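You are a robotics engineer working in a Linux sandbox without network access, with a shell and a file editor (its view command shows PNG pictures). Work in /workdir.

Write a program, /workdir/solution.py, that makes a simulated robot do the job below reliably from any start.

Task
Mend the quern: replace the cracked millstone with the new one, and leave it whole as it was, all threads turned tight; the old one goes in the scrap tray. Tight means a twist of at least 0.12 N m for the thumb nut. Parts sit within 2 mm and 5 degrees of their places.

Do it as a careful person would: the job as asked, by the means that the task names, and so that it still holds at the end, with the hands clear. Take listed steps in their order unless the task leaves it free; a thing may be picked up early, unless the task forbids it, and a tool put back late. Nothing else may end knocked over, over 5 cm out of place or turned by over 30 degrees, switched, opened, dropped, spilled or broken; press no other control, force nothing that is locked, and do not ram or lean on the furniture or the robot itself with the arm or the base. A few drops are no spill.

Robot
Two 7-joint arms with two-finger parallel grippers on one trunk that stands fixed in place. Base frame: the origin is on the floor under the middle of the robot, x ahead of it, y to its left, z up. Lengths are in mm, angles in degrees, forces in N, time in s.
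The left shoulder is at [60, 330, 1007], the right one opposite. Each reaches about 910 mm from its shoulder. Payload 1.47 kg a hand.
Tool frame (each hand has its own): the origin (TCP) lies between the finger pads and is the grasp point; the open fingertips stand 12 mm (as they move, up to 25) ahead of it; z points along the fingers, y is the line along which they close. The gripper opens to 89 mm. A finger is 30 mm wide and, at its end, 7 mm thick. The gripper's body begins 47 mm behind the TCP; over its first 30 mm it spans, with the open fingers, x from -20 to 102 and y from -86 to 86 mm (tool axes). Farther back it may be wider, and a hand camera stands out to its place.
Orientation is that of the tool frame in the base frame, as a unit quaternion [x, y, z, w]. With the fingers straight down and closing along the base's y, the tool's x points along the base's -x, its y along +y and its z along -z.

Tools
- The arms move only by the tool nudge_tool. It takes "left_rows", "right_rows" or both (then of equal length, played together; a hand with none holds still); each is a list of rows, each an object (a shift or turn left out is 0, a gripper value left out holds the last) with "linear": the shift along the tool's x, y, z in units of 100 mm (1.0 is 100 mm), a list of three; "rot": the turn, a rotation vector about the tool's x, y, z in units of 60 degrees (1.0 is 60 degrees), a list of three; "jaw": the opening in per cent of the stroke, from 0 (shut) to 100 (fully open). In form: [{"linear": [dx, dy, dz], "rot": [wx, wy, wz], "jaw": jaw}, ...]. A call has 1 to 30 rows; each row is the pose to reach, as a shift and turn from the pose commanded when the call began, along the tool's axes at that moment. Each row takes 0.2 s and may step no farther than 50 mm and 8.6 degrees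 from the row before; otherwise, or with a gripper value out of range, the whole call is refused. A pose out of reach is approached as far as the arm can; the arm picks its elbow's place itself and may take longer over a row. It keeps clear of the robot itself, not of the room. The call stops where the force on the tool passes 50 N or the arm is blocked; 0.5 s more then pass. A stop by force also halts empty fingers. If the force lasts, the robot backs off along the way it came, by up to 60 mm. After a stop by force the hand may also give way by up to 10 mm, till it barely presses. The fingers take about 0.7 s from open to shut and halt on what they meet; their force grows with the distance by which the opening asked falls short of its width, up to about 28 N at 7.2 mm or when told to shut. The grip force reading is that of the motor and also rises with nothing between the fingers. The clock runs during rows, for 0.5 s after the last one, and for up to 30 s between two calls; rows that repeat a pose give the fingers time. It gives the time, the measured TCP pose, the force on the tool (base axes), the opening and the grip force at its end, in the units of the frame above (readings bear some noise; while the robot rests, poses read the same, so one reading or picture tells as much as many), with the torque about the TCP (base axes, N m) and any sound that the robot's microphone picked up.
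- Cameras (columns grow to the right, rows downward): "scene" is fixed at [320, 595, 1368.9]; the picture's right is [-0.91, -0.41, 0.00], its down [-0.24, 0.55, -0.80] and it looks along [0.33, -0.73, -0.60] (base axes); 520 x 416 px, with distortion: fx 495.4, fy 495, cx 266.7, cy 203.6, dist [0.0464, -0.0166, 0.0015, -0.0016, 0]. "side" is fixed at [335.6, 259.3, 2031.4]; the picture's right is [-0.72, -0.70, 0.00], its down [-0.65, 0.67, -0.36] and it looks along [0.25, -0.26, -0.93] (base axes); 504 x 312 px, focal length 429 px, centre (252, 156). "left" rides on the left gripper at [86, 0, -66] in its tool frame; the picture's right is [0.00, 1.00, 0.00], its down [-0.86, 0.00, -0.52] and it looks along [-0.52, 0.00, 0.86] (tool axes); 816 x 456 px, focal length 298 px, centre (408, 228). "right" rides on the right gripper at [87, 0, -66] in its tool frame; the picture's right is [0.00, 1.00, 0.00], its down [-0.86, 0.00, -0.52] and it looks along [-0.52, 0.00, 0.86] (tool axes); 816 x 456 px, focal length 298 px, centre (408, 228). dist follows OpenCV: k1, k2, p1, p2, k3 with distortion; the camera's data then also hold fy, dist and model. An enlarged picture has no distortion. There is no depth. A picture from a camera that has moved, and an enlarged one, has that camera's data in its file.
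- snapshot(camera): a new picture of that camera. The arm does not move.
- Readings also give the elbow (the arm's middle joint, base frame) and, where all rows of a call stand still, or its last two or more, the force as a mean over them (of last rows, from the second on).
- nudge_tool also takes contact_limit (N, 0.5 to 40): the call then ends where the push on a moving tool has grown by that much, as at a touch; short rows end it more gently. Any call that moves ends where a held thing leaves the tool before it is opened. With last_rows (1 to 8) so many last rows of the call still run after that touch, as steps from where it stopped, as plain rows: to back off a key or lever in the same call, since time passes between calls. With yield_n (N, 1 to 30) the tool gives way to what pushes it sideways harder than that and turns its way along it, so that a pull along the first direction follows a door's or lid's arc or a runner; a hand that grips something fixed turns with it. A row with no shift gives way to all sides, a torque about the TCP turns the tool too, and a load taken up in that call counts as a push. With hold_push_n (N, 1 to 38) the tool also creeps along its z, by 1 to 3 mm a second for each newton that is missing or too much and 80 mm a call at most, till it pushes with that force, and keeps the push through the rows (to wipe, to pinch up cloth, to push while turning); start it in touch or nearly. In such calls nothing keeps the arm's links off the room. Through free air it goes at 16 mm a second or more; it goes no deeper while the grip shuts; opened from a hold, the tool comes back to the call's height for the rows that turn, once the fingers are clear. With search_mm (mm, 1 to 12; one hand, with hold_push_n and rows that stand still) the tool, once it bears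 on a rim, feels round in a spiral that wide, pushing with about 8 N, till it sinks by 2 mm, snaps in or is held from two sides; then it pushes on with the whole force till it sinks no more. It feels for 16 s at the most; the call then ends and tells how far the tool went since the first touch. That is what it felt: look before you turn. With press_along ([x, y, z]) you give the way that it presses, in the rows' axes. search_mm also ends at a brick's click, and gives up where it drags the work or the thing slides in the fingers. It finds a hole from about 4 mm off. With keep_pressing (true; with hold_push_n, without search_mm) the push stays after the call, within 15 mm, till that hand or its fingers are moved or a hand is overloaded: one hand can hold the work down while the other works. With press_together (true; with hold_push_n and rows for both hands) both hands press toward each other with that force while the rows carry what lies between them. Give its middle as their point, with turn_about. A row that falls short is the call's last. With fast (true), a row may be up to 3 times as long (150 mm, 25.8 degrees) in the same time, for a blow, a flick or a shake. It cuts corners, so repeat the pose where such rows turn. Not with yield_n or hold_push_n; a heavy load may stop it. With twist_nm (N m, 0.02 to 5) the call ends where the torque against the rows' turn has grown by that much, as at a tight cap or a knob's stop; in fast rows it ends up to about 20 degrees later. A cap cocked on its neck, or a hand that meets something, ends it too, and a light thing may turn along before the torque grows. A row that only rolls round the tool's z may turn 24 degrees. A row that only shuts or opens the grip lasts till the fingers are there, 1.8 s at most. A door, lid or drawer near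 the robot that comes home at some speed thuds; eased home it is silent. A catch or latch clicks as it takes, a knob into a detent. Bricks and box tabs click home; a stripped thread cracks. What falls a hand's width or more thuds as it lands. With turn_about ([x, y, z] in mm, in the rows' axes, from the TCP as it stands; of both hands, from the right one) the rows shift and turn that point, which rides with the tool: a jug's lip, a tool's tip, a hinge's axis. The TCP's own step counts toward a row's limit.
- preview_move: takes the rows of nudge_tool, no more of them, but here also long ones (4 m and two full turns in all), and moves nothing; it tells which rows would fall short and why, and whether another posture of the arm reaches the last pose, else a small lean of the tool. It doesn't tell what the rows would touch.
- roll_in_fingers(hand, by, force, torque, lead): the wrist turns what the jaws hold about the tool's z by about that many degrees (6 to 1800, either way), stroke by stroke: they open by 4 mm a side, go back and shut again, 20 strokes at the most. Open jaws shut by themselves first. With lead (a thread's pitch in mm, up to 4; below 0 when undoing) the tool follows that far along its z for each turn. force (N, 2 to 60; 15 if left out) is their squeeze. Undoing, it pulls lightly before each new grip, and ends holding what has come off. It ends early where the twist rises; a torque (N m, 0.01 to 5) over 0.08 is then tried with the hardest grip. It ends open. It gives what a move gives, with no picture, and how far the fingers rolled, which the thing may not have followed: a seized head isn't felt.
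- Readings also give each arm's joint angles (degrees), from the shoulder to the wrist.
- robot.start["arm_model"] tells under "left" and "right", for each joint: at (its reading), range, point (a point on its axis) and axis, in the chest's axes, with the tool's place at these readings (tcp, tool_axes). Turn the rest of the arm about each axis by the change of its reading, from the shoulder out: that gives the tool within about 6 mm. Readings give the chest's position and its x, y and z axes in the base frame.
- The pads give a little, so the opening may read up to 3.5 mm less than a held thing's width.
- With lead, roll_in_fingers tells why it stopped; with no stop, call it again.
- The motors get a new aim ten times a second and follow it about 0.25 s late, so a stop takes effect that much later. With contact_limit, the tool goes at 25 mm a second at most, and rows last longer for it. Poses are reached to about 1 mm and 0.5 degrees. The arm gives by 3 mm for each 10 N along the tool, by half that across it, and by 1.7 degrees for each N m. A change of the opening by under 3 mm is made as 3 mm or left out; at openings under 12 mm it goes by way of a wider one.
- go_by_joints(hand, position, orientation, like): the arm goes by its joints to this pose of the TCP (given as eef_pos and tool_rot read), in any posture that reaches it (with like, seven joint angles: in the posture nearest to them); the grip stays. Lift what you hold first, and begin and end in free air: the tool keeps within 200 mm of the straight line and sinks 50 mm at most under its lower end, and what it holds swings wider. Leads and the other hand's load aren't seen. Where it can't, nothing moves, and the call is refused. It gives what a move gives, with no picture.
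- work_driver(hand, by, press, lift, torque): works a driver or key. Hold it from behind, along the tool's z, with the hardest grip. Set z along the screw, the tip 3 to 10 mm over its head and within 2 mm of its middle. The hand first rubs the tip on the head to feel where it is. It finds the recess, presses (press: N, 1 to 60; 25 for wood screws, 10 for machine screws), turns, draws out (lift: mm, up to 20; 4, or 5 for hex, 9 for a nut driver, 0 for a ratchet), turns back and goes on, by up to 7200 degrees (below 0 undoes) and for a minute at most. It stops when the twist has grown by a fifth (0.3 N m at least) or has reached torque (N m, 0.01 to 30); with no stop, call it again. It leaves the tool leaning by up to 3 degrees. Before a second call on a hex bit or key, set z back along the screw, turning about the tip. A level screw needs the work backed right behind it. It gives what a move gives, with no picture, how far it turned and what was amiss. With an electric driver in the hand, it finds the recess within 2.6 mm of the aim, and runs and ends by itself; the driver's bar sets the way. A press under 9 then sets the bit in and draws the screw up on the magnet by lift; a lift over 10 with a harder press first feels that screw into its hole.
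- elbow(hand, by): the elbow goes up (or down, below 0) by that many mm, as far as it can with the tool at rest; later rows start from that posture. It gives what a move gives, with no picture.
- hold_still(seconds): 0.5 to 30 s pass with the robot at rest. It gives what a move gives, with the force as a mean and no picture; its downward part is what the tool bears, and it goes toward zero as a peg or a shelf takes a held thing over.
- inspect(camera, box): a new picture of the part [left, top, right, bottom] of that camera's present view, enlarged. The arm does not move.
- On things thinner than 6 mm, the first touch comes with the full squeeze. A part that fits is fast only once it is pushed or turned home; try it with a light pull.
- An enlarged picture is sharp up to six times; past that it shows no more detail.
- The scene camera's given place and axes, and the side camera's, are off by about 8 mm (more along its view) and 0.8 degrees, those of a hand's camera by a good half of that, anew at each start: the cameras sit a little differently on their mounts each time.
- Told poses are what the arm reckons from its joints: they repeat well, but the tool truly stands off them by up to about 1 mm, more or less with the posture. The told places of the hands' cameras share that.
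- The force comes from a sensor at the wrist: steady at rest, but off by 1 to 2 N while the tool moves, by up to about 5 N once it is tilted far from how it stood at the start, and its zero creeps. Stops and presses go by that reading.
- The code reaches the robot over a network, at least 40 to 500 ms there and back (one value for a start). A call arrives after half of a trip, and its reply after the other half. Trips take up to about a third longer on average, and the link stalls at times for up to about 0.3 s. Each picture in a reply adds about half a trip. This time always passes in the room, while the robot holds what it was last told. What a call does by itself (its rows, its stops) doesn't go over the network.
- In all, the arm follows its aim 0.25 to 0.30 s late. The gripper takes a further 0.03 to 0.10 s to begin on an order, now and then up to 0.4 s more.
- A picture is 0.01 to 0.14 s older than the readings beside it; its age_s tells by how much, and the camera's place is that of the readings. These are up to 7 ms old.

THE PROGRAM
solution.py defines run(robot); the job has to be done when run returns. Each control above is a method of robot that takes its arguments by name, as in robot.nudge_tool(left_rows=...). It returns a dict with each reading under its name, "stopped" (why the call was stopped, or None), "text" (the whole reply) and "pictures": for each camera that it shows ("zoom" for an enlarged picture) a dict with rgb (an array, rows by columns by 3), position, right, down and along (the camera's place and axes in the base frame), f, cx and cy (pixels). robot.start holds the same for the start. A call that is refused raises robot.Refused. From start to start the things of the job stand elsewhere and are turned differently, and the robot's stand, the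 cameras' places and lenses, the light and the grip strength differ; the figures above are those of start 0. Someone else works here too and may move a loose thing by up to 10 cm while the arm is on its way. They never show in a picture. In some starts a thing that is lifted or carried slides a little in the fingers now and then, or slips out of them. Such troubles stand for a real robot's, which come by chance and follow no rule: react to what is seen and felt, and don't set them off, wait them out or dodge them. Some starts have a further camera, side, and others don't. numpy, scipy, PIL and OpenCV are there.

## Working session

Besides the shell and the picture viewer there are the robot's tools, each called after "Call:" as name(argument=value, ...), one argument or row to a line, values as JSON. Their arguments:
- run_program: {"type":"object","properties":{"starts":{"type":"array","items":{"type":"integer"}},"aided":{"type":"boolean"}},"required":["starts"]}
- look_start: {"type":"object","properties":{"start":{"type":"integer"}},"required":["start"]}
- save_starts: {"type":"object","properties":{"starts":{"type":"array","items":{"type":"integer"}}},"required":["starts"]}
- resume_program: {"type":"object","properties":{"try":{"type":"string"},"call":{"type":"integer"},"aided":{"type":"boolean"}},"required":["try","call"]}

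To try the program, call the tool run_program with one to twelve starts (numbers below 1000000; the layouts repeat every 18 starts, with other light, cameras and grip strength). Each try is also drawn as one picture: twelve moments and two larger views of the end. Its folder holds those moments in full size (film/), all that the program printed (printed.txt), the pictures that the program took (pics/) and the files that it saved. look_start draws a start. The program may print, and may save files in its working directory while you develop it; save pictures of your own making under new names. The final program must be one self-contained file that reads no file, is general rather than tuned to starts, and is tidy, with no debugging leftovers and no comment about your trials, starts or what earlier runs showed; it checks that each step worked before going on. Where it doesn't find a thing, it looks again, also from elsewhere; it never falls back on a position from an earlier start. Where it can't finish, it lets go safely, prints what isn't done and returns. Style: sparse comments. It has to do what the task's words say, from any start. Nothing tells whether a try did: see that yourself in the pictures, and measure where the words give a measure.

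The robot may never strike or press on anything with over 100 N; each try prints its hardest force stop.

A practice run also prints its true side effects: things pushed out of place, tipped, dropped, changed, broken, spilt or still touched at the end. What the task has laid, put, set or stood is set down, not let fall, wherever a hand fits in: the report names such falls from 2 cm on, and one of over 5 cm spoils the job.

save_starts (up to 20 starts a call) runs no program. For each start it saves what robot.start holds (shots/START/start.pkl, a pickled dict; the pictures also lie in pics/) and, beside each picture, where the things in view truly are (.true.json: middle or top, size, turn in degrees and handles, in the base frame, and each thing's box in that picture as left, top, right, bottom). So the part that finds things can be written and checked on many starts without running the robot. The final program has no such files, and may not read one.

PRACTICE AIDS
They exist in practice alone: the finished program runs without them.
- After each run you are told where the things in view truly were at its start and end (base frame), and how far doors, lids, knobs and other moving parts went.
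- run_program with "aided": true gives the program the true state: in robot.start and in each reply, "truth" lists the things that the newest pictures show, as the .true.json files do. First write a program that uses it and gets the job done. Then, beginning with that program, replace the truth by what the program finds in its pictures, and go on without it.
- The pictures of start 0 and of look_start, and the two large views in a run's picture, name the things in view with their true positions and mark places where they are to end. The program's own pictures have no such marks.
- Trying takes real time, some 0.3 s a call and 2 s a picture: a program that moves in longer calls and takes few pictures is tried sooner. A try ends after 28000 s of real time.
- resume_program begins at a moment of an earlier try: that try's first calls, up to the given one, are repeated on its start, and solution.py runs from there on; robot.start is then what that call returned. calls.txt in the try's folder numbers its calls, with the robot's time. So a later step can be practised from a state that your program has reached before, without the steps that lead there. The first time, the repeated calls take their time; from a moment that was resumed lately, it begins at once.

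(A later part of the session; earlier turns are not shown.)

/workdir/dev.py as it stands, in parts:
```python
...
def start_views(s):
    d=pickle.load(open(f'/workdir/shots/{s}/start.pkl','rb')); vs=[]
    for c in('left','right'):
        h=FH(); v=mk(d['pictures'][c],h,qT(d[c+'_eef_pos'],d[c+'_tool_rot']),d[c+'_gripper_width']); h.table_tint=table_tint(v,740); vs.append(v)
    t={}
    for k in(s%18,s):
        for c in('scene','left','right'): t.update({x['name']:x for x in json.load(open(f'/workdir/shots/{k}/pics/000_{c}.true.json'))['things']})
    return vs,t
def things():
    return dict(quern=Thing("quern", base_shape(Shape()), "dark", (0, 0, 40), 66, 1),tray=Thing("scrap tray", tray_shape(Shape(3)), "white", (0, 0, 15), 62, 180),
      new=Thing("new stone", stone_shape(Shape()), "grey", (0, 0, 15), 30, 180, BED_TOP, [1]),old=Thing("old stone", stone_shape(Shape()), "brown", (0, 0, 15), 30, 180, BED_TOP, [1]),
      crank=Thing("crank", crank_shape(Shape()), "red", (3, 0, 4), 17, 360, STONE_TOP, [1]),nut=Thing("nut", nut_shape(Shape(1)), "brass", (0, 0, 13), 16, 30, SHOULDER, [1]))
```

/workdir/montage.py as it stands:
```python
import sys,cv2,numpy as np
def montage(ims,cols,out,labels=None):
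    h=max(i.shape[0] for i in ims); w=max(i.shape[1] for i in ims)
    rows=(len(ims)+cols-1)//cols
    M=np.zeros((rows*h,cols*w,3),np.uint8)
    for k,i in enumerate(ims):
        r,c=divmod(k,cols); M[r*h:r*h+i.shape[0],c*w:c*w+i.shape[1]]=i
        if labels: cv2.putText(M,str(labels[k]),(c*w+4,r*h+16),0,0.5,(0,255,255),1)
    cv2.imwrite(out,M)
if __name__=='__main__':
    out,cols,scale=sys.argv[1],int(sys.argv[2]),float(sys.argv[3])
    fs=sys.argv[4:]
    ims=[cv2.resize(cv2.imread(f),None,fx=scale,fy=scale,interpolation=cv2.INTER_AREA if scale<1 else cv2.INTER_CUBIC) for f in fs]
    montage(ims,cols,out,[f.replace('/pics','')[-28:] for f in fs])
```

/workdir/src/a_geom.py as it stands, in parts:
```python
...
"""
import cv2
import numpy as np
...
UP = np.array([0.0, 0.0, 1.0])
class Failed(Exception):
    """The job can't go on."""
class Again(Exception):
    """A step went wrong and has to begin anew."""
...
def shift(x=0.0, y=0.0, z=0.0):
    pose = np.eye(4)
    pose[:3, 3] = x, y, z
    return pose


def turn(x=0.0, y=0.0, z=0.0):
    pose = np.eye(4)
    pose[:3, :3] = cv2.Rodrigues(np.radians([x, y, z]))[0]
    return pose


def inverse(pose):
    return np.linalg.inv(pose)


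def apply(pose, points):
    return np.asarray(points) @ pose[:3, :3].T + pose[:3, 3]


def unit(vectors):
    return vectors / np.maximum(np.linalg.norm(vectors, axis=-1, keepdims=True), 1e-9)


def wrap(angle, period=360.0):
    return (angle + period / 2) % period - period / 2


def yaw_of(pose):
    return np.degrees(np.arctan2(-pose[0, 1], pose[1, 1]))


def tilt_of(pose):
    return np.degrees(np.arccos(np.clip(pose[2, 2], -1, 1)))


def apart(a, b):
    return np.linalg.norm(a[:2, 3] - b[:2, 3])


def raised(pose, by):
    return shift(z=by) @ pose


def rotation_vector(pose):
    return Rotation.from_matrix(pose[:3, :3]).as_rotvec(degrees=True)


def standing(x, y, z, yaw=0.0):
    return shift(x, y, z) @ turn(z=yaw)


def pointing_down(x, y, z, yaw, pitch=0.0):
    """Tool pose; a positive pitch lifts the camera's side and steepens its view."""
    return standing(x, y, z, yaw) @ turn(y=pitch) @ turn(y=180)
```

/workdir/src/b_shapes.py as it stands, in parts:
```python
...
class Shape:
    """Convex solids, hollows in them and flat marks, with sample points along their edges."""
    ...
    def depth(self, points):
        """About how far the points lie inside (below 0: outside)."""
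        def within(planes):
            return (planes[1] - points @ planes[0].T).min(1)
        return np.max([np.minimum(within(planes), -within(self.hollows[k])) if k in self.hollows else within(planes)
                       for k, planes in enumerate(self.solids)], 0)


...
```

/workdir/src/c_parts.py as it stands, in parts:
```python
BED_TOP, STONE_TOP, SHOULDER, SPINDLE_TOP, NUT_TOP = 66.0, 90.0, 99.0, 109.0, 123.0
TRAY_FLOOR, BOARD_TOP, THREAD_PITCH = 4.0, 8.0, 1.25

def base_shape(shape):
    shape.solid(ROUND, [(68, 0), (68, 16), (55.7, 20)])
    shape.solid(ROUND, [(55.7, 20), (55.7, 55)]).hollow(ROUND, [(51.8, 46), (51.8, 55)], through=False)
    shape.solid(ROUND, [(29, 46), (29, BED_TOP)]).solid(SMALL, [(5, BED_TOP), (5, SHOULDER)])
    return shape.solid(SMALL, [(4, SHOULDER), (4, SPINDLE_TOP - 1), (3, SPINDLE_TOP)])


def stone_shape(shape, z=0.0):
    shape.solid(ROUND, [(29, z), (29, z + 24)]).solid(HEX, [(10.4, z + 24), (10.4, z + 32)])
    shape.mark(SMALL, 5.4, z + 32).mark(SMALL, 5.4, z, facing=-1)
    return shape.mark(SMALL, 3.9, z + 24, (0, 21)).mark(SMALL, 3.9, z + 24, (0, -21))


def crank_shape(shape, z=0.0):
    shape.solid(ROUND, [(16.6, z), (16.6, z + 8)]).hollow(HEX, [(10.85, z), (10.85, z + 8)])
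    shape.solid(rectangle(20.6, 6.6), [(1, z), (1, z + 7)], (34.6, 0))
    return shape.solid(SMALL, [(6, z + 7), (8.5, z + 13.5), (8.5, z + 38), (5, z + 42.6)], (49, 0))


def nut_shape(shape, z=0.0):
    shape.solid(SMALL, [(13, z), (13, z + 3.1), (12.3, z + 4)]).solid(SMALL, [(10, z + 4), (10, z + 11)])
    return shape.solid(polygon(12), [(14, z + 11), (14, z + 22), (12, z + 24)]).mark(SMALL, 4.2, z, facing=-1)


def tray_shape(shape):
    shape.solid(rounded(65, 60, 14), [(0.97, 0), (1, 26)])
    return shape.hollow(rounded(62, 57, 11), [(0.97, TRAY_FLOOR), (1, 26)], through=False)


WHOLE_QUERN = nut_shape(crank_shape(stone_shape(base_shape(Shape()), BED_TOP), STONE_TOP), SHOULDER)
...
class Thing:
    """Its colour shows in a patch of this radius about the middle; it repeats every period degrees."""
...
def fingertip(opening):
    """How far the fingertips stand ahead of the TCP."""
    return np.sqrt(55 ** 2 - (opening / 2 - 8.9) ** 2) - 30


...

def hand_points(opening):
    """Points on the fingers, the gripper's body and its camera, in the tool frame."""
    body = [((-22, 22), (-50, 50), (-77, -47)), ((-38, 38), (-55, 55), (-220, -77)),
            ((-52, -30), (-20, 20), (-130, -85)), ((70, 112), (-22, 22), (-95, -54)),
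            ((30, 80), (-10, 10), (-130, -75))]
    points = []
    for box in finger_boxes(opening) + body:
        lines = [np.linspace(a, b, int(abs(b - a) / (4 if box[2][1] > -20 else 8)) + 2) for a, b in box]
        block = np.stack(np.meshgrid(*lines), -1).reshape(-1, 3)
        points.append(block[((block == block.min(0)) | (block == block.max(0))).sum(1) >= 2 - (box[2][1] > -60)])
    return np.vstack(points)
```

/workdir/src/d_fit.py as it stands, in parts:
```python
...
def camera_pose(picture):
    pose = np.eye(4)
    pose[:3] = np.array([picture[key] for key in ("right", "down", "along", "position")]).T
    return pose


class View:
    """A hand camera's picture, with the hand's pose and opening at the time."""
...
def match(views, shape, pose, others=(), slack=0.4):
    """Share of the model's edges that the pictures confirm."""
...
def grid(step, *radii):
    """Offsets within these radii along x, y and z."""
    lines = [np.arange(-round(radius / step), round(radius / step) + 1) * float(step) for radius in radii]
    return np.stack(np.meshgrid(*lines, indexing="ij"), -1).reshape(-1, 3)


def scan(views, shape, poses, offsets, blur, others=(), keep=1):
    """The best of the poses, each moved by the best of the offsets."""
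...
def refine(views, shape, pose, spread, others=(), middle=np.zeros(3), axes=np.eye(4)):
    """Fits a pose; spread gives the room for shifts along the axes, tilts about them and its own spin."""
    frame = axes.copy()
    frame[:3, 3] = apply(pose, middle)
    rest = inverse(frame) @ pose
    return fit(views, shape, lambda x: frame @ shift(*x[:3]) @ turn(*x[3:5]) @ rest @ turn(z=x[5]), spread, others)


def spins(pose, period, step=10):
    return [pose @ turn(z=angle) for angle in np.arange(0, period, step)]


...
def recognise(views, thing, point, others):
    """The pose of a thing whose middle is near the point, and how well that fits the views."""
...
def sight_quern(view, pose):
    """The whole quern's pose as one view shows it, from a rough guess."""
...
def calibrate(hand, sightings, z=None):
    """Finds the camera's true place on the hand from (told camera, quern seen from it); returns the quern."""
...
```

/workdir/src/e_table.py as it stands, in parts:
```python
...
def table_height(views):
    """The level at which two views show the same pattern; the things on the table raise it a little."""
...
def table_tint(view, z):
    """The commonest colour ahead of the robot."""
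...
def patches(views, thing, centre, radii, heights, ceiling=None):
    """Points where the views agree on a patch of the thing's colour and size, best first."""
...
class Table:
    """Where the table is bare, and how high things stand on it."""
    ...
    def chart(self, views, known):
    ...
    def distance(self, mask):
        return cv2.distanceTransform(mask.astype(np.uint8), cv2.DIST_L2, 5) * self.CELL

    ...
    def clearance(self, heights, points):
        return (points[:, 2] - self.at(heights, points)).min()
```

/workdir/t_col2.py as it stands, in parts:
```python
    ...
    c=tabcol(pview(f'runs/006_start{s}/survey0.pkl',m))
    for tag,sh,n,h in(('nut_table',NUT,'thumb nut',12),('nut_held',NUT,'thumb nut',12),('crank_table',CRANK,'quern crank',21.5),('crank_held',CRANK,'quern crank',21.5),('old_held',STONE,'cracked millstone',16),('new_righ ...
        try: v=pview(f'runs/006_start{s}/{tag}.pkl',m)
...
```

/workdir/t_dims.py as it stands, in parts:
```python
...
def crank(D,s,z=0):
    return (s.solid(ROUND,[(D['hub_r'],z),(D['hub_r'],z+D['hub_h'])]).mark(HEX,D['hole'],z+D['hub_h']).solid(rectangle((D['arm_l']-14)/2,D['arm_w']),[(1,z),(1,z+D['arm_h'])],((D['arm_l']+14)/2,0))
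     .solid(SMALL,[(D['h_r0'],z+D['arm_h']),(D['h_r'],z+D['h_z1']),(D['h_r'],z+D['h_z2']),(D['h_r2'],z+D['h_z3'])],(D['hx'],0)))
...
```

```bash
cd /workdir && cat > src/f_hand.py <<'E'
# ---------------------------------------------------------------- one arm with its hand and camera

class Hand:
    OPEN = 88.7

    def __init__(self, robot, side):
        self.robot, self.side, self.sign = robot, side, 1 if side == "left" else -1
        self.shoulder = np.add(robot.start["chest position"], robot.start["arm_model"][side]["point"][0])
        self.read(robot.start)
        self.aim = self.pose
        picture = robot.start["pictures"][side]
        self.f, self.picture_size = picture["f"], np.array(picture["rgb"].shape[1::-1])
        self.camera, self.mount = inverse(self.pose) @ camera_pose(picture), np.eye(4)
        self.table_tint = np.zeros(3)
        self.part, self.grip, self.width, self.sure = None, None, 0.0, False

    def read(self, reply):
        self.pose = shift(*reply[self.side + "_eef_pos"])
        self.pose[:3, :3] = Rotation.from_quat(reply[self.side + "_tool_rot"]).as_matrix()
        self.opening = reply[self.side + "_gripper_width"]
        wrist = self.sign * (150 + reply[self.side + "_joint angles"][6])
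        self.yaw = wrist + wrap(yaw_of(self.pose) - wrist)

    def act(self, control, **arguments):
        """Runs a control and makes sure that what was held still is; returns why it stopped."""
        reply = control(**arguments)
        self.read(reply)
        stop = reply["stopped"] or ""
        if self.part and "left the tool" in stop:
            self.read(self.robot.hold_still(seconds=1.0))
        if self.part and self.opening < self.width - 9:
            part, self.part, self.aim = self.part, None, self.pose
            raise Again(f"the {part.name} slipped out of the fingers")
        return stop

    def nudge(self, rows, **options):
        return self.act(self.robot.nudge_tool, **{self.side + "_rows": rows}, **options)

    def unwound(self, yaw):
        """The yaw as the wrist's last joint has to reach it."""
        near = self.yaw if abs(wrap(yaw - self.yaw)) < 12 else self.sign * 155
        return near + wrap(yaw - near)

    def strain(self, yaw):
        return max(abs(self.unwound(yaw) - self.sign * 155) - 130, 0) / 3 + abs(self.unwound(yaw) - self.yaw) / 90

    def overreach(self, pose):
        gap = pose[:3, 3] - 247 * pose[:3, 2] - self.shoulder
        return np.hypot(*gap[:2]) - 70 - np.sqrt(max(635 ** 2 - gap[2] ** 2, 0))

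    def pulled_in(self, pose):
        return shift(*unit((self.shoulder - pose[:3, 3])[:2]) * max(self.overreach(pose) + 10, 0)) @ pose

    def route(self, poses, step, swing=8.0):
        """Steps through the poses, turning the way round that the wrist allows."""
        def state(pose):
            yaw = self.unwound(yaw_of(pose))
            return np.r_[pose[:3, 3], yaw, rotation_vector(turn(z=-yaw) @ pose @ turn(y=180))]

        states = [state(self.aim)]
        for pose in poses:
            change = state(pose) - states[-1]
            count = int(max(np.linalg.norm(change[:3]) / step, (abs(change[3]) + 1.6 * np.linalg.norm(change[4:])) / swing)) + 1
            states += [states[-1] + change * (k + 1) / count for k in range(count)]
        return [standing(*s[:4]) @ turn(*s[4:]) @ turn(y=180) for s in states[1:]]

    def rows(self, poses):
        rows, last = [], np.zeros(3)
        for pose in poses:
            change = inverse(self.aim) @ pose
            rot = rotation_vector(change)
            last = min(rot, rot - 360 * unit(rot), key=lambda option: np.linalg.norm(option - last))
            rows.append({"linear": (change[:3, 3] / 100).tolist(), "rot": (last / 60).tolist()})
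        return rows

    def reaches(self, pose):
        rows = self.rows(self.route([raised(pose, 60), pose], 100, 25))
        return "fall short" not in self.robot.preview_move(**{self.side + "_rows": rows[-30:]})["text"]

    def move(self, poses, step=30.0, opening=None, **options):
        """Goes through the poses; returns why it stopped early, if it did."""
        route = self.route(poses, step)
        while route:
            count = 30 if abs(self.unwound(yaw_of(route[:30][-1])) - self.yaw) < 150 else 18
            leg, route = route[:count], route[count:]
            rows = self.rows(leg + leg[-1:] * (not route and len(leg) < 30))
            if opening is not None:
                rows = [dict(row, jaw=min(100 * opening / self.OPEN, 100)) for row in rows]
            stop = self.nudge(rows, **options)
            goal, error = leg[-1], inverse(leg[-1]) @ self.pose
            if "as much as was asked" in stop:
                way = unit(goal[:3, 3] - self.aim[:3, 3])
                self.aim = shift(*way * (way @ (self.pose - goal)[:3, 3])) @ goal
                return "touch"
            if stop or np.linalg.norm(error[:3, 3]) > 4 or np.linalg.norm(rotation_vector(error)) > 3:
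                self.aim = self.pose
                return stop or "short"
            # Each move lands a little off at random, so the readings only trim the reckoned aim.
            self.aim = goal @ shift(*error[:3, 3] / 4) @ turn(*rotation_vector(error) / 4)
        return ""

    def feel(self, goal, force, step=1.5):
        """Goes gently to the goal; returns how far before it something was in the way."""
        for _ in range(4):
            before = self.pose[2, 3]
            if not self.move([goal], step, contact_limit=force):
                return 0.0
            if abs(before - self.pose[2, 3]) < 1.5:
                break
        return abs(self.pose[2, 3] - goal[2, 3])

    def press(self, rows, force, **options):
        stop = self.nudge(rows, hold_push_n=force, **options)
        self.aim = self.pose
        return stop

    def set_jaws(self, opening):
        self.nudge([{"jaw": min(100 * opening / self.OPEN, 100)}])

    def roll(self, by, **options):
        stop = self.act(self.robot.roll_in_fingers, hand=self.side, by=by, force=30,
                        lead=float(np.sign(by)) * THREAD_PITCH, **options)
        self.aim = self.pose
        return stop

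    def look(self, point=None, radius=0.0):
        """A picture, enlarged to this radius about the point if there is one."""
        if point is None:
            return View(self.robot.snapshot(camera=self.side)["pictures"][self.side], self)
        local, size = apply(inverse(self.pose @ self.camera @ self.mount), point), self.picture_size
        half = np.clip(self.f * radius / max(local[2], 1) / size[1], 0.09, 0.5) * size
        centre = np.clip(size / 2 + self.f * local[:2] / max(local[2], 1), half, size - half)
        box = np.r_[centre - half, centre + half].tolist()
        return View(self.robot.inspect(camera=self.side, box=box)["pictures"]["zoom"], self)


E
cat > src/g_scene.py <<'E'
# ---------------------------------------------------------------- knowing where things are

class Bench:
    """The things on the table, and the hands' ways to find them and to move among them."""

    def __init__(self, robot):
        self.robot = robot
        self.hands = [Hand(robot, "right"), Hand(robot, "left")]
        stone, stone_grips = stone_shape(Shape()), [(0, 0, 13)]
        self.quern = Thing("quern", base_shape(Shape()), "dark", (0, 0, 30), 66, 1)
        self.tray = Thing("scrap tray", tray_shape(Shape(3)), "white", (0, 0, 15), 62, 180)
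        self.old = Thing("cracked stone", stone, "brown", (0, 0, 15), 30, 180, BED_TOP, stone_grips)
        self.new = Thing("new stone", stone, "grey", (0, 0, 15), 30, 180, BED_TOP, stone_grips)
        self.crank = Thing("crank", crank_shape(Shape()), "red", (3, 0, 4), 17, 360, STONE_TOP, [(0, 0, 4), (49, 0, 27)])
        self.nut = Thing("thumb nut", nut_shape(Shape(1)), "brass", (0, 0, 13), 16, 30, SHOULDER, [(0, 0, 18)])
        self.things = [self.quern, self.tray, self.old, self.new, self.crank, self.nut]
        self.on_spindle = {self.old: (BED_TOP, 0), self.crank: (STONE_TOP, 0), self.nut: (SHOULDER, 0)}
        self.table = None

    @property
    def worker(self):
        return self.hands[0]

    def known(self, *left_out):
        return [(thing.shape, thing.pose) for thing in self.things if thing.pose is not None and thing not in left_out]

    def screens(self, view, thing):
        """What may hide the thing in this view."""
        hand = view.hand
        held = [(hand.part.shape, view.tool @ hand.grip)] if hand.part not in (None, thing) else []
        return self.known(thing) + held

    def place(self, thing, pose):
        """Notes a thing's pose (None: unknown); what is on the spindle goes with the quern."""
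        thing.pose = pose
        if thing is self.quern:
            for part, (height, yaw) in self.on_spindle.items():
                part.pose = None if pose is None else standing(*pose[:2, 3], self.table.z + height, yaw)

    # moving

    def travel(self, hand, goal, opening=None):
        """Goes to the goal, or as near above it as is clear. What is held is carried low."""
        for other in self.hands:
            if other is not hand:
                self.withdraw(other)
        self.cross(hand, goal, opening)

    def withdraw(self, hand):
        home = pointing_down(400, hand.sign * 360, self.table.z + 320, hand.sign * 30)
        if apart(hand.pose, home) > 20:
            self.cross(hand, home)

    def cross(self, hand, goal, opening=None):
        points = [hand_points(hand.opening), hand_points(hand.opening if opening is None else opening)]
        if hand.part:
            points.append(apply(hand.grip, hand.part.shape.edges[::2, 0]))
        points, step = np.vstack(points), 18 if hand.part else 36
        heights = self.table.heights(self.known(), margin=10)
        poses = [hand.aim] + hand.route([goal], step)
        levels = np.array([pose[2, 3] for pose in poses])
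        least = levels + 10 - [self.table.clearance(heights, apply(pose, points)) for pose in poses]
        if apart(hand.aim, goal) > 60:
            lowest = levels - [apply(pose, points)[:, 2].min() for pose in poses]
            least[1:-1] = np.maximum(least, self.table.z + lowest + (32 if hand.part else 150))[1:-1]
        least = np.maximum(least, levels * (np.isin(np.arange(len(poses)), (0, len(poses) - 1)) | (not hand.part)))
        wide = ndimage.maximum_filter1d(least, 3)
        levels = np.minimum(np.maximum.accumulate(wide), np.maximum.accumulate(wide[::-1])[::-1])
        poses = [raised(pose, level - pose[2, 3]) for pose, level in zip(poses + poses[-1:], [*levels, least[-1]])]
        stop = ""
        if poses[0][2, 3] > hand.aim[2, 3] + 3:
            stop = hand.move(poses[:1], 5, contact_limit=12) if hand.part else hand.move(poses[:1], 20)
        stop = stop or hand.move(poses[1:], step + 1, opening)
        if stop and stop != "short":
            raise Again(f"the {hand.side} hand was stopped on its way ({stop})")

    # looking

    def get_bearings(self):
        """Finds the quern and the table's height, and calibrates both hand cameras on the quern."""
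        views = [View(self.robot.start["pictures"][hand.side], hand) for hand in self.hands]
        for attempt in range(4):
            self.table = Table(table_height(views))
            for view in views:
                view.hand.table_tint = table_tint(view, self.table.z)
            for point in patches(views, self.quern, (600, 0), (250, 450), [self.table.z + 25])[:2]:
                guess = standing(point[0], point[1], self.table.z)
                if self.worker.overreach(pointing_down(*guess[:2, 3], self.table.z + 150, 0)) > 5:
                    self.hands.sort(key=lambda hand: apart(guess, shift(*hand.shoulder)))
                if self.calibrate_on(guess):
                    return
            for hand in self.hands:
                self.cross(hand, pointing_down(400 + 40 * attempt, hand.sign * 220, self.table.z + 330, 0))
            views = [hand.look() for hand in self.hands]
        raise Failed("the quern wasn't found")

    def circle(self, hand, pose):
        """Sightings of the whole quern from five sides, or None if it isn't there or was moved meanwhile."""
        sightings = []
        for k, (height, roll, x, y) in enumerate([(270, 20, -30, 0), (200, 20, 0, 30), (215, 110, 25, -25),
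                                                  (195, 200, -25, 0), (215, 290, 0, -30)]):
            over = standing(*pose[:3, 3], hand.sign * roll) @ pointing_down(x, y, height, 0)
            self.travel(hand, hand.pulled_in(over), Hand.OPEN)
            view = hand.look(pose[:3, 3] + 60 * UP, 85 if k else 130)
            before, pose = pose, sight_quern(view, pose)
            if match([view], WHOLE_QUERN, pose) < 0.42 or (k and apart(before, pose) > 25):
                return None
            sightings.append((view.told, inverse(view.camera) @ pose))
        return sightings

    def calibrate_on(self, guess):
        worker, helper = self.hands
        sightings = self.circle(worker, guess)
        if not sightings:
            return False
        pose = calibrate(worker, sightings)
        top = pointing_down(*pose[:2, 3], pose[2, 3] + NUT_TOP + fingertip(0), worker.sign * 200)
        self.travel(worker, raised(top, 22), 0)
        worker.set_jaws(0)
        touched = worker.feel(raised(top, -14), 2.5)
        z = worker.pose[2, 3] - NUT_TOP - fingertip(0)
        worker.move([raised(top, 50)])
        if not touched or abs(z - pose[2, 3]) > 14:
            return False
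        self.table = Table(z)
        pose = calibrate(worker, sightings, z)
        sightings = self.circle(helper, pose)
        if not sightings:
            return False
        calibrate(helper, sightings, z)
        self.on_spindle = {part: (part.seat, yaw_of(pose)) for part in self.on_spindle}
        self.place(self.quern, pose)
        return True

    def survey(self, attempt=0):
        """Wide views of the table; notes it if the quern or the tray has been moved."""
        hand, views = self.worker, []
        x, y = (580, 0) if self.quern.pose is None else self.quern.pose[:2, 3]
        for dx, dy, roll in [[(-160, 230, 10), (-160, -170, 10), (0, -60, 90)],
                             [(40, 260, 90), (40, -150, 270), (-200, 0, 10)],
                             [(-100, -220, 300), (-100, 330, 70), (60, 0, 180)]][attempt % 3]:
            pose = pointing_down(max(x + dx, 390), y + hand.sign * dy, self.table.z + 310, hand.sign * roll, 10)
            self.travel(hand, hand.pulled_in(pose), None if hand.part else Hand.OPEN)
            views.append(hand.look())
        for thing in (self.quern, self.tray):
            if thing.pose is not None and match(views, thing.shape, thing.pose, self.screens(views[0], thing), 2) < 0.3:
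                self.place(thing, None)
        self.table.chart(views, self.known())
        return views

    def ceiling(self, cells):
        return self.table.at(self.table.heights(self.known(), margin=25, clutter=False), cells) + 45

    def find(self, *things):
        """Searches the whole table for these things, and for the quern and the tray if they are missing."""
        for attempt in range(4):
            views = self.survey(attempt)
            wanted = [thing for thing in dict.fromkeys((self.quern, self.tray) + things) if thing.pose is None]
            for thing in wanted:
                heights = self.table.z + (np.arange(5, 150, 10) if thing.grips else thing.middle[2:])
                for point in patches(views, thing, (600, 0), (320, 700), heights, self.ceiling)[:3]:
                    if thing.pose is None and self.table.at(self.table.top, point):
                        self.examine(thing, point, attempt)
            self.table.chart(views, self.known())
            missing = [thing.name for thing in wanted if thing.pose is None]
            if not missing:
                return
        raise Failed(f"the {' and the '.join(missing)} can't be found")

    def examine(self, thing, point, attempt=0):
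        """Takes two close views of the place and notes the thing's pose if it is there."""
        over = pointing_down(*point + (55 + thing.radius) * UP, 0)
        hand = min(self.hands, key=lambda hand: max(hand.overreach(over), 0))
        hand = self.worker if self.worker.part else hand
        if hand.overreach(over) > 90:
            return
        views = []
        for roll in (30, 120) if attempt % 2 == 0 else (290, 200):
            self.travel(hand, hand.pulled_in(over @ turn(z=-hand.sign * roll)), None if hand.part else Hand.OPEN)
            views.append(hand.look(point, thing.radius + 45))
        heights = point[2] + (np.arange(-28, 29, 4) if thing.grips else np.zeros(1))
        for near in patches(views, thing, point, (2.5 * thing.radius,) * 2, heights)[:1]:
            pose, quality = recognise(views, thing, near, self.screens(views[0], thing))
            if quality > 0.42 and self.possible(thing, pose):
                self.place(thing, pose if thing.grips else standing(*pose[:2, 3], self.table.z, yaw_of(pose)))

    def possible(self, thing, pose):
        points = apply(pose, thing.shape.edges[::5, 0])
        return points[:, 2].min() > self.table.z - 5 and all(
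            shape.depth(apply(inverse(at), points)).max() < 4 for shape, at in self.known(thing))

    def confirm(self, view, thing):
        """Refines a thing's pose from the view; it has to be about where it was."""
        others, shape = self.screens(view, thing), thing.shape
        if thing in self.on_spindle:
            pose = scan([view], shape, spins(thing.pose, thing.period), grid(1, 0, 0, 12), 1, others)[0]
            pose = refine([view], shape, pose, [0.3, 0.3, 3, 0.3, 0.3, 8], others)
        else:
            pose = scan([view], shape, [thing.pose], grid(2, 16, 16, 0), 1.5, others)[0]
            pose = refine([view], shape, pose, [5, 5, 0.05, 0.05, 0.05, min(thing.period / 20, 8)], others)
        if match([view], shape, pose, others, 0.6) < 0.4:
            self.on_spindle.pop(thing, None)
            self.place(thing, None)
            raise Again(f"the {thing.name} isn't where it was")
        if thing in self.on_spindle:
            self.on_spindle[thing] = pose[2, 3] - self.table.z, yaw_of(pose)
        self.place(thing, pose)

    def confirm_quern(self, hand):
        view = hand.look(self.quern.pose[:3, 3] + 85 * UP, 72)
        if hand.part:
            self.measure_grip(view)
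        self.confirm(view, self.quern)
        return view

    def measure_grip(self, view):
        """Finds how the held part sits in the fingers."""
        hand, part = view.hand, view.hand.part
        pivot = shift(z=apply(hand.grip, part.grips[0])[2])
        poses = [view.tool @ pivot @ turn(y=lean) @ inverse(pivot) @ hand.grip for lean in (0, -9, 9, -18, 18)]
        pose = scan([view], part.shape, poses, grid(1.5, 9, 0, 14) @ view.tool[:3, :3].T, 1.2)[0]
        pose = refine([view], part.shape, pose, [4, 0.5, 4, 1.5, 6, 8], (), part.middle, view.tool)
        axis = view.tool[:3, :3] @ hand.grip[:3, 2]
        bend = np.cross(pose[:3, 2], axis)
        if np.linalg.norm(bend) < np.radians(2.5):
            pose = shift(*pose[:3, 3]) @ turn(*np.degrees(bend)) @ shift(*-pose[:3, 3]) @ pose
            pose = refine([view], part.shape, pose, [4, 0.5, 4, 0.01, 0.01, 8], (), part.middle, view.tool)
        hand.sure = match([view], part.shape, pose) > 0.38
        if hand.sure:
            hand.grip = inverse(view.tool) @ pose


E
cat > src/h_handle.py <<'E'
# ---------------------------------------------------------------- picking up and setting down

def righting(axis, yaw, pitch):
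    """The pitch at which to set down a part that was gripped at this yaw and pitch, and a cost for what is left."""
    along, across, up = axis @ turn(z=yaw)[:3, :3]
    lean = np.degrees(np.arctan2(along, up))
    if abs(across) > 0.25:
        return pitch, 80
    for goals, slack, cost in (([0], 32, 0), ([-90, 90] if abs(lean) > 110 else [], 8, 20)):
        for goal in goals:
            wanted = pitch + wrap(goal - lean)
            release = np.clip(wanted, -28, 60)
            if abs(wanted - release) <= slack:
                return release, cost + abs(wanted - release) / 5
    return pitch, 45


class Handler(Bench):

    def grasp_at(self, hand, part, heights, centre, yaw, pitch, slide):
        """The tool's pose and the part's width for one way to grip it, or None if there is no room."""
        tool = pointing_down(*apply(part.pose, centre), yaw, pitch) @ shift(x=slide)
        local = apply(inverse(tool) @ part.pose, part.shape.edges[:, 0])
        between = local[(abs(local[:, 0]) < 16) & (local[:, 2] < 9), 1]
        width = np.ptp(between)
        if width > 76 or hand.overreach(tool) > 25:
            return None
        tool = tool @ shift(y=between.min() + width / 2, z=9 - fingertip(width))
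        points = np.vstack([hand_points(width), hand_points(width + 14)])
        lift = max(1.5 - self.table.clearance(heights, apply(tool, points)), 0)
        return (raised(tool, lift), width) if lift < 7.2 else None

    def plan_grasp(self, hand, part, ready, goal_yaw):
        """A ready grasp takes an upright part by its axis, from above; the others are to set it right."""
        axis, options = part.pose[:3, 2], []
        first = yaw_of(part.pose) if abs(axis[2]) > 0.98 else np.degrees(np.arctan2(axis[1], axis[0]))
        for k, centre in enumerate(part.grips[:1] if ready else part.grips):
            for offset in range(0, 360, 15):
                yaw = first + offset
                if ready and part is self.crank and abs(wrap(offset, 180)) > 15:
                    continue
                for pitch in (0,) if ready else (0, -15, -28, 20, 40):
                    cost = hand.strain(yaw) + abs(pitch) / 15
                    if not ready:
                        cost += righting(axis, yaw, pitch)[1] + 12 * ((k == 0) != (axis[2] > 0.8))
                    elif goal_yaw is not None:
                        cost += min(hand.strain(goal_yaw + offset + more) for more in range(0, 360, part.period))
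                    cost += abs(wrap(offset)) / 12 * (ready and part is self.crank)
                    options += [(cost + abs(slide), centre, yaw, pitch, slide) for slide in (0, 4, -4, 8, -8)[:3 if ready else 5]]
        heights, refused = self.table.heights(self.known(part), margin=2.5), set()
        for _, centre, yaw, pitch, slide in sorted(options, key=lambda option: option[0]):
            plan = (yaw, pitch) not in refused and self.grasp_at(hand, part, heights, centre, yaw, pitch, slide)
            if plan and hand.reaches(plan[0]):
                return plan
            if plan:
                refused.add((yaw, pitch))
        return None

    def approach(self, hand, part, ready=True, goal_yaw=None):
        """Brings the open fingers round the part; returns its width, or None if the hand can't get there."""
        for attempt in range(4):
            plan = self.plan_grasp(hand, part, ready, goal_yaw)
            if not plan:
                return None
            tool, width = plan
            if attempt and apart(tool, hand.aim) < 6 and abs(wrap(yaw_of(tool) - hand.yaw)) < 20:
                break
            self.travel(hand, raised(tool, 40), width + 14)
            seated = part in self.on_spindle
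            self.confirm(self.confirm_quern(hand) if seated else hand.look(part.centre, part.radius + 35), part)
        else:
            raise Again(f"the {part.name} doesn't lie still")
        hand.move([raised(tool, hand.aim[2, 3] - tool[2, 3])], opening=width + 14)
        if hand.feel(tool, 5, step=3) > 2.5:
            hand.move([raised(hand.aim, 40)])
            self.place(self.quern if seated else part, None)
            raise Again(f"the fingers met something on their way to the {part.name}")
        return width

    def pick(self, hand, part, ready=True, goal_yaw=None):
        width = self.approach(hand, part, ready, goal_yaw)
        if width is None:
            return False
        hand.set_jaws(0)
        if hand.opening < 8 or (ready and abs(hand.opening - width) > 5):
            hand.set_jaws(width + 14)
            self.place(self.quern if part in self.on_spindle else part, None)
            raise Again(f"the fingers missed the {part.name}")
        self.take(hand, part, inverse(hand.pose) @ part.pose)
        return True

    def take(self, hand, part, grip):
        hand.part, hand.grip, hand.width, hand.sure = part, grip, hand.opening, True
        part.pose = None
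        self.on_spindle.pop(part, None)

    def release(self, hand):
        part, hand.part = hand.part, None
        part.pose = hand.pose @ hand.grip
        hand.set_jaws(hand.width + 14)

    def resting(self, hand, spot, yaw, pitch):
        """The tool's pose with the held part's lowest point at the spot's level, and its middle over the spot."""
        tool = pointing_down(0, 0, 0, yaw, pitch)
        corners = apply(tool @ hand.grip, hand.part.corners)
        low, high = corners.min(0), corners.max(0)
        return shift(*spot - np.r_[(low + high)[:2] / 2, low[2]]) @ tool

    def plan_rest(self, hand, spots, pitch, liked_yaw):
        heights, refused = self.table.heights(self.known(), margin=6), []
        points = np.vstack([hand_points(hand.width), hand_points(hand.width + 14)])
        yaws = sorted(liked_yaw + np.arange(0, 360, 20), key=lambda yaw: abs(wrap(yaw - liked_yaw)) / 20 + hand.strain(yaw))
        for spot in spots:
            for yaw in yaws:
                tool = self.resting(hand, spot, yaw, pitch)
                body = apply(tool, points)
                body[:, 2] -= 4 * (body[:, 2] > spot[2] + 20)
                if hand.overreach(tool) < 0 and self.table.clearance(heights, body) > -0.5 and refused.count(yaw) < 2:
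                    if hand.reaches(tool):
                        return spot, yaw
                    refused.append(yaw)
        return None

    def free_spots(self, part, takers):
        """Bare places for the part within these hands' reach: roomy, well inside the edge and near the quern."""
        table, size = self.table, np.ptp(part.corners, axis=0).max() / 2
        room = table.distance(table.bare & (table.heights(self.known()) <= table.z))
        cost = (np.linalg.norm(table.cells[..., :2] - self.quern.pose[:2, 3], axis=2)
                - 2 * np.minimum(room, size + 45) - 1.5 * np.minimum(table.distance(table.top), 110))
        good = room > size + 20
        for hand in takers:
            good &= np.linalg.norm(table.cells[..., :2] - hand.shoulder[:2], axis=2) < 660
        spots = table.cells[::6, ::6][good[::6, ::6]] + table.z * UP
        return spots[np.argsort(table.at(cost, spots))][:150]

    def set_down(self, hand, spot, yaw, pitch):
        part = hand.part
        self.travel(hand, raised(self.resting(hand, spot, yaw, pitch), 14))
        self.measure_grip(hand.look(apply(hand.pose @ hand.grip, part.middle), part.radius + 20))
        drop = self.resting(hand, spot, yaw, pitch)[2, 3] - hand.aim[2, 3]
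        early = hand.feel(raised(hand.aim, drop - 10), 2.5) - 10
        if early > (5 if hand.sure else 20):
            self.find()
            raise Again(f"something lies where the {part.name} was to go")
        self.release(hand)

    def put_aside(self, hand, taker):
        """Sets the held part on a bare spot that the taker can reach, as upright as the wrist can turn it."""
        part, held = hand.part, pointing_down(0, 0, 0, 0) @ hand.grip
        pitch_now = np.degrees(np.arcsin(-(turn(z=-hand.yaw) @ hand.aim)[0, 2]))
        best, cost = righting((turn(y=pitch_now) @ held)[:3, 2], 0, pitch_now)
        liked = hand.sign * 50 if cost > 40 else hand.sign * 130 if best > 20 else hand.yaw
        for attempt in range(2):
            spots = self.free_spots(part, {hand, taker})
            for pitch in (best, pitch_now):
                plan = self.plan_rest(hand, spots, pitch, liked)
                if plan:
                    self.set_down(hand, *plan, pitch)
                    if not hand.sure or tilt_of(part.pose) > 4:
                        point, part.pose = part.centre, None
                        hand.move([raised(hand.aim, 70)], 15)
                        self.examine(part, point)
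                    return
            self.find()
        raise Failed(f"there is no room to set the {part.name} down")

    def held_well(self, hand):
        return hand.sure and hand.grip[2, 2] < -0.96 and np.hypot(*hand.grip[:2, 3]) < 12


E
cat > src/i_job.py <<'E'
# ---------------------------------------------------------------- the job

class Mender(Handler):

    def __init__(self, robot):
        super().__init__(robot)
        self.crank_yaw = None

    def fetch(self, part, taker, goal_yaw=None, hold=True):
        """Gets the part upright into the taker's fingers or, without hold, onto the table."""
        for _ in range(16):
            holder = next((hand for hand in self.hands if hand.part), None)
            if holder and hold and holder is taker and self.held_well(holder):
                return
            if holder:
                self.put_aside(holder, taker)
            elif part.pose is None:
                self.find(part)
            elif part is self.nut and part in self.on_spindle:
                self.unscrew()
            elif not hold and tilt_of(part.pose) < 5 and part.pose[2, 3] < self.table.z + 2:
                return
            elif not (tilt_of(part.pose) < 8 and self.pick(taker, part, True, goal_yaw)
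                      or any(self.pick(hand, part, False) for hand in sorted(self.hands, key=lambda h: h is not taker))):
                part.pose = None
                raise Again(f"no hand can get at the {part.name}")
        raise Failed(f"the {part.name} can't be got upright")

    def surround_nut(self):
        if self.approach(self.worker, self.nut) is None:
            raise Failed("the hand can't get at the thumb nut")
        return self.on_spindle[self.nut][0] - SHOULDER

    def unscrew(self):
        hand = self.worker
        for _ in range(8):
            self.surround_nut()
            grip = inverse(hand.pose) @ self.nut.pose
            hand.roll(-1800)
            if hand.opening < 33:
                if hand.opening < 20:
                    raise Again("the fingers lost the thumb nut")
                return self.take(hand, self.nut, grip)
        raise Failed("the thumb nut doesn't come off")

    def take_off_nut(self):
        self.fetch(self.nut, self.worker, hold=False)

    def take_off_crank(self):
        if self.crank_yaw is None:
            self.approach(self.worker, self.crank)
            self.crank_yaw = yaw_of(self.crank.pose)
        self.fetch(self.crank, self.worker, hold=False)

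    def scrap_old_stone(self):
        def spot():
            return self.tray.pose[:3, 3] + TRAY_FLOOR * UP

        hand = min(self.hands, key=lambda hand: max(hand.overreach(pointing_down(*spot() + 70 * UP, 0)), 0))
        self.fetch(self.old, hand)
        plan = self.plan_rest(hand, [spot()], 0, hand.yaw)
        if not plan:
            raise Failed("the hand can't get into the scrap tray")
        self.travel(hand, raised(self.resting(hand, *plan, 0), 40))
        self.confirm(hand.look(), self.tray)
        self.set_down(hand, spot(), plan[1], 0)
        self.travel(hand, raised(hand.aim, 50))
        self.confirm(hand.look(self.old.centre, 65), self.old)

    def line_up(self, part, yaw):
        """Holds the part over the spindle; returns the tool's pose with the part on its seat."""
        hand = self.worker

        def seated():
            return standing(*self.quern.pose[:2, 3], self.table.z + part.seat, yaw()) @ inverse(hand.grip)

        for attempt in range(3):
            hover = raised(seated(), SPINDLE_TOP + 13 - part.seat)
            if attempt and apart(hover, hand.pose) < 2.5 and np.linalg.norm(rotation_vector(inverse(hover) @ hand.pose)) < 5:
                break
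            self.travel(hand, hover)
            view = self.confirm_quern(hand)
            if part is self.crank:
                self.confirm(view, self.new)
            if not self.held_well(hand):
                raise Again(f"the {part.name} sits askew in the fingers")
        hand.move([raised(seated(), SPINDLE_TOP + 4 - part.seat)], 4)
        return seated()

    def seat(self, part):
        """Leaves the held part on the spindle."""
        self.release(self.worker)
        self.on_spindle[part] = part.pose[2, 3] - self.table.z, yaw_of(part.pose)

    def slide_on(self, part, yaw):
        """Puts the stone or the crank on its seat, at the yaw that the function gives."""
        hand = self.worker
        if part not in self.on_spindle:
            self.fetch(part, hand, yaw())
            more = min(range(0, 360, part.period), key=lambda more: hand.strain(yaw() + more - yaw_of(hand.aim @ hand.grip) + hand.yaw))
            home = self.line_up(part, lambda: yaw() + more)
            hand.feel(raised(home, -2), 5, step=2)
            for _ in range(3):
                if hand.pose[2, 3] > home[2, 3] + 2:
                    hand.press([{}] * 3, 9, search_mm=3)
            if hand.pose[2, 3] > home[2, 3] + 4:
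                raise Again(f"the {part.name} doesn't go on")
            self.seat(part)
        for _ in range(3):
            self.travel(hand, pointing_down(*self.quern.pose[:2, 3], self.table.z + part.seat + 70, hand.yaw), Hand.OPEN)
            self.confirm(self.confirm_quern(hand), part)
            if self.on_spindle[part][0] > part.seat + 1.8:
                self.fetch(part, hand, yaw())
                raise Again(f"the {part.name} isn't down on its seat")
            error = wrap(yaw() - yaw_of(part.pose), part.period)
            if abs(error) < 2.2 or not self.pick(hand, part, True, yaw()):
                return
            self.measure_grip(hand.look(apply(hand.pose @ hand.grip, part.middle), part.radius + 20))
            error = wrap(yaw() - yaw_of(hand.pose @ hand.grip), part.period)
            hand.move([hand.aim @ hand.grip @ turn(z=error) @ inverse(hand.grip)])
            self.seat(part)

    def fit_new_stone(self):
        self.slide_on(self.new, lambda: self.crank_yaw)

    def fit_crank(self):
        self.slide_on(self.crank, lambda: self.crank_yaw + wrap(yaw_of(self.new.pose) - self.crank_yaw, 60))

    def start_nut(self):
        hand, first_yaw = self.worker, self.worker.sign * 155 + 135
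        self.fetch(self.nut, hand)
        home = self.line_up(self.nut, lambda: first_yaw + yaw_of(pointing_down(0, 0, 0, 0) @ hand.grip))
        hand.feel(raised(home, 3), 3, step=1)
        if hand.pose[2, 3] > home[2, 3] + 8.8:
            hand.press([{}] * 3, 6, search_mm=3)
        if hand.pose[2, 3] > home[2, 3] + 9.5:
            raise Again("the thumb nut doesn't find its thread")
        axis = -hand.grip[:3, 2]
        for _ in range(2):
            hand.press([{"rot": (axis * k * 8 / 60).tolist()} for k in range(1, 17)], 4, turn_about=hand.grip[:3, 3].tolist())
        self.seat(self.nut)

    def screw_on_nut(self):
        if self.nut not in self.on_spindle:
            self.start_nut()
        tight, before = False, np.inf
        for _ in range(8):
            gap = self.surround_nut()
            if tight and gap < 1.2:
                return
            if gap > 2.5 and (tight or gap > before - 0.7):
                self.unscrew()
                raise Again("the thumb nut doesn't run down its thread")
            tight, before = "torque asked" in self.worker.roll(1800, torque=NUT_TORQUE), gap
        raise Failed("the thumb nut doesn't get tight")

    def carry_out(self, step):
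        for _ in range(10):
            try:
                if self.quern.pose is None or self.tray.pose is None:
                    self.find()
                return step()
            except Again as reason:
                print(f"Trying again: {reason}.")
        raise Failed("too many things went wrong")

    def clear_off(self):
        for hand in self.hands:
            try:
                if hand.part:
                    self.put_aside(hand, hand)
                self.withdraw(hand)
            except (Again, Failed, self.robot.Refused) as reason:
                print(f"The {hand.side} hand isn't clear: {reason}.")


def run(robot):
    mender = Mender(robot)
    steps = [("find the new stone", lambda: mender.find(mender.new)),
             ("take off the thumb nut", mender.take_off_nut),
             ("take off the crank", mender.take_off_crank),
             ("put the cracked stone in the scrap tray", mender.scrap_old_stone),
             ("fit the new stone", mender.fit_new_stone),
             ("fit the crank", mender.fit_crank),
             ("screw the thumb nut tight", mender.screw_on_nut)]
    try:
        mender.get_bearings()
        while steps:
            mender.carry_out(steps[0][1])
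            print(f"Done: {steps.pop(0)[0]}.")
    except (Again, Failed, robot.Refused) as reason:
        print(f"Stopped: {reason}. Not done: {'; '.join(name for name, _ in steps)}.")
    mender.clear_off()
E
sed -i 's/^TRAY_FLOOR, BOARD_TOP, THREAD_PITCH = 4.0, 8.0, 1.25/TRAY_FLOOR, BOARD_TOP, THREAD_PITCH = 4.0, 8.0, 1.25\nNUT_TORQUE = 0.2/' src/c_parts.py
sed -i 's/^def hand_points/@lru_cache(maxsize=64)\ndef hand_points/' src/c_parts.py
sed -i 's/^import cv2/from functools import lru_cache\n\nimport cv2/' src/a_geom.py
python3 -c "
from dev import *
print(len(hand_points(40.0)))"
```

```text
3388
```

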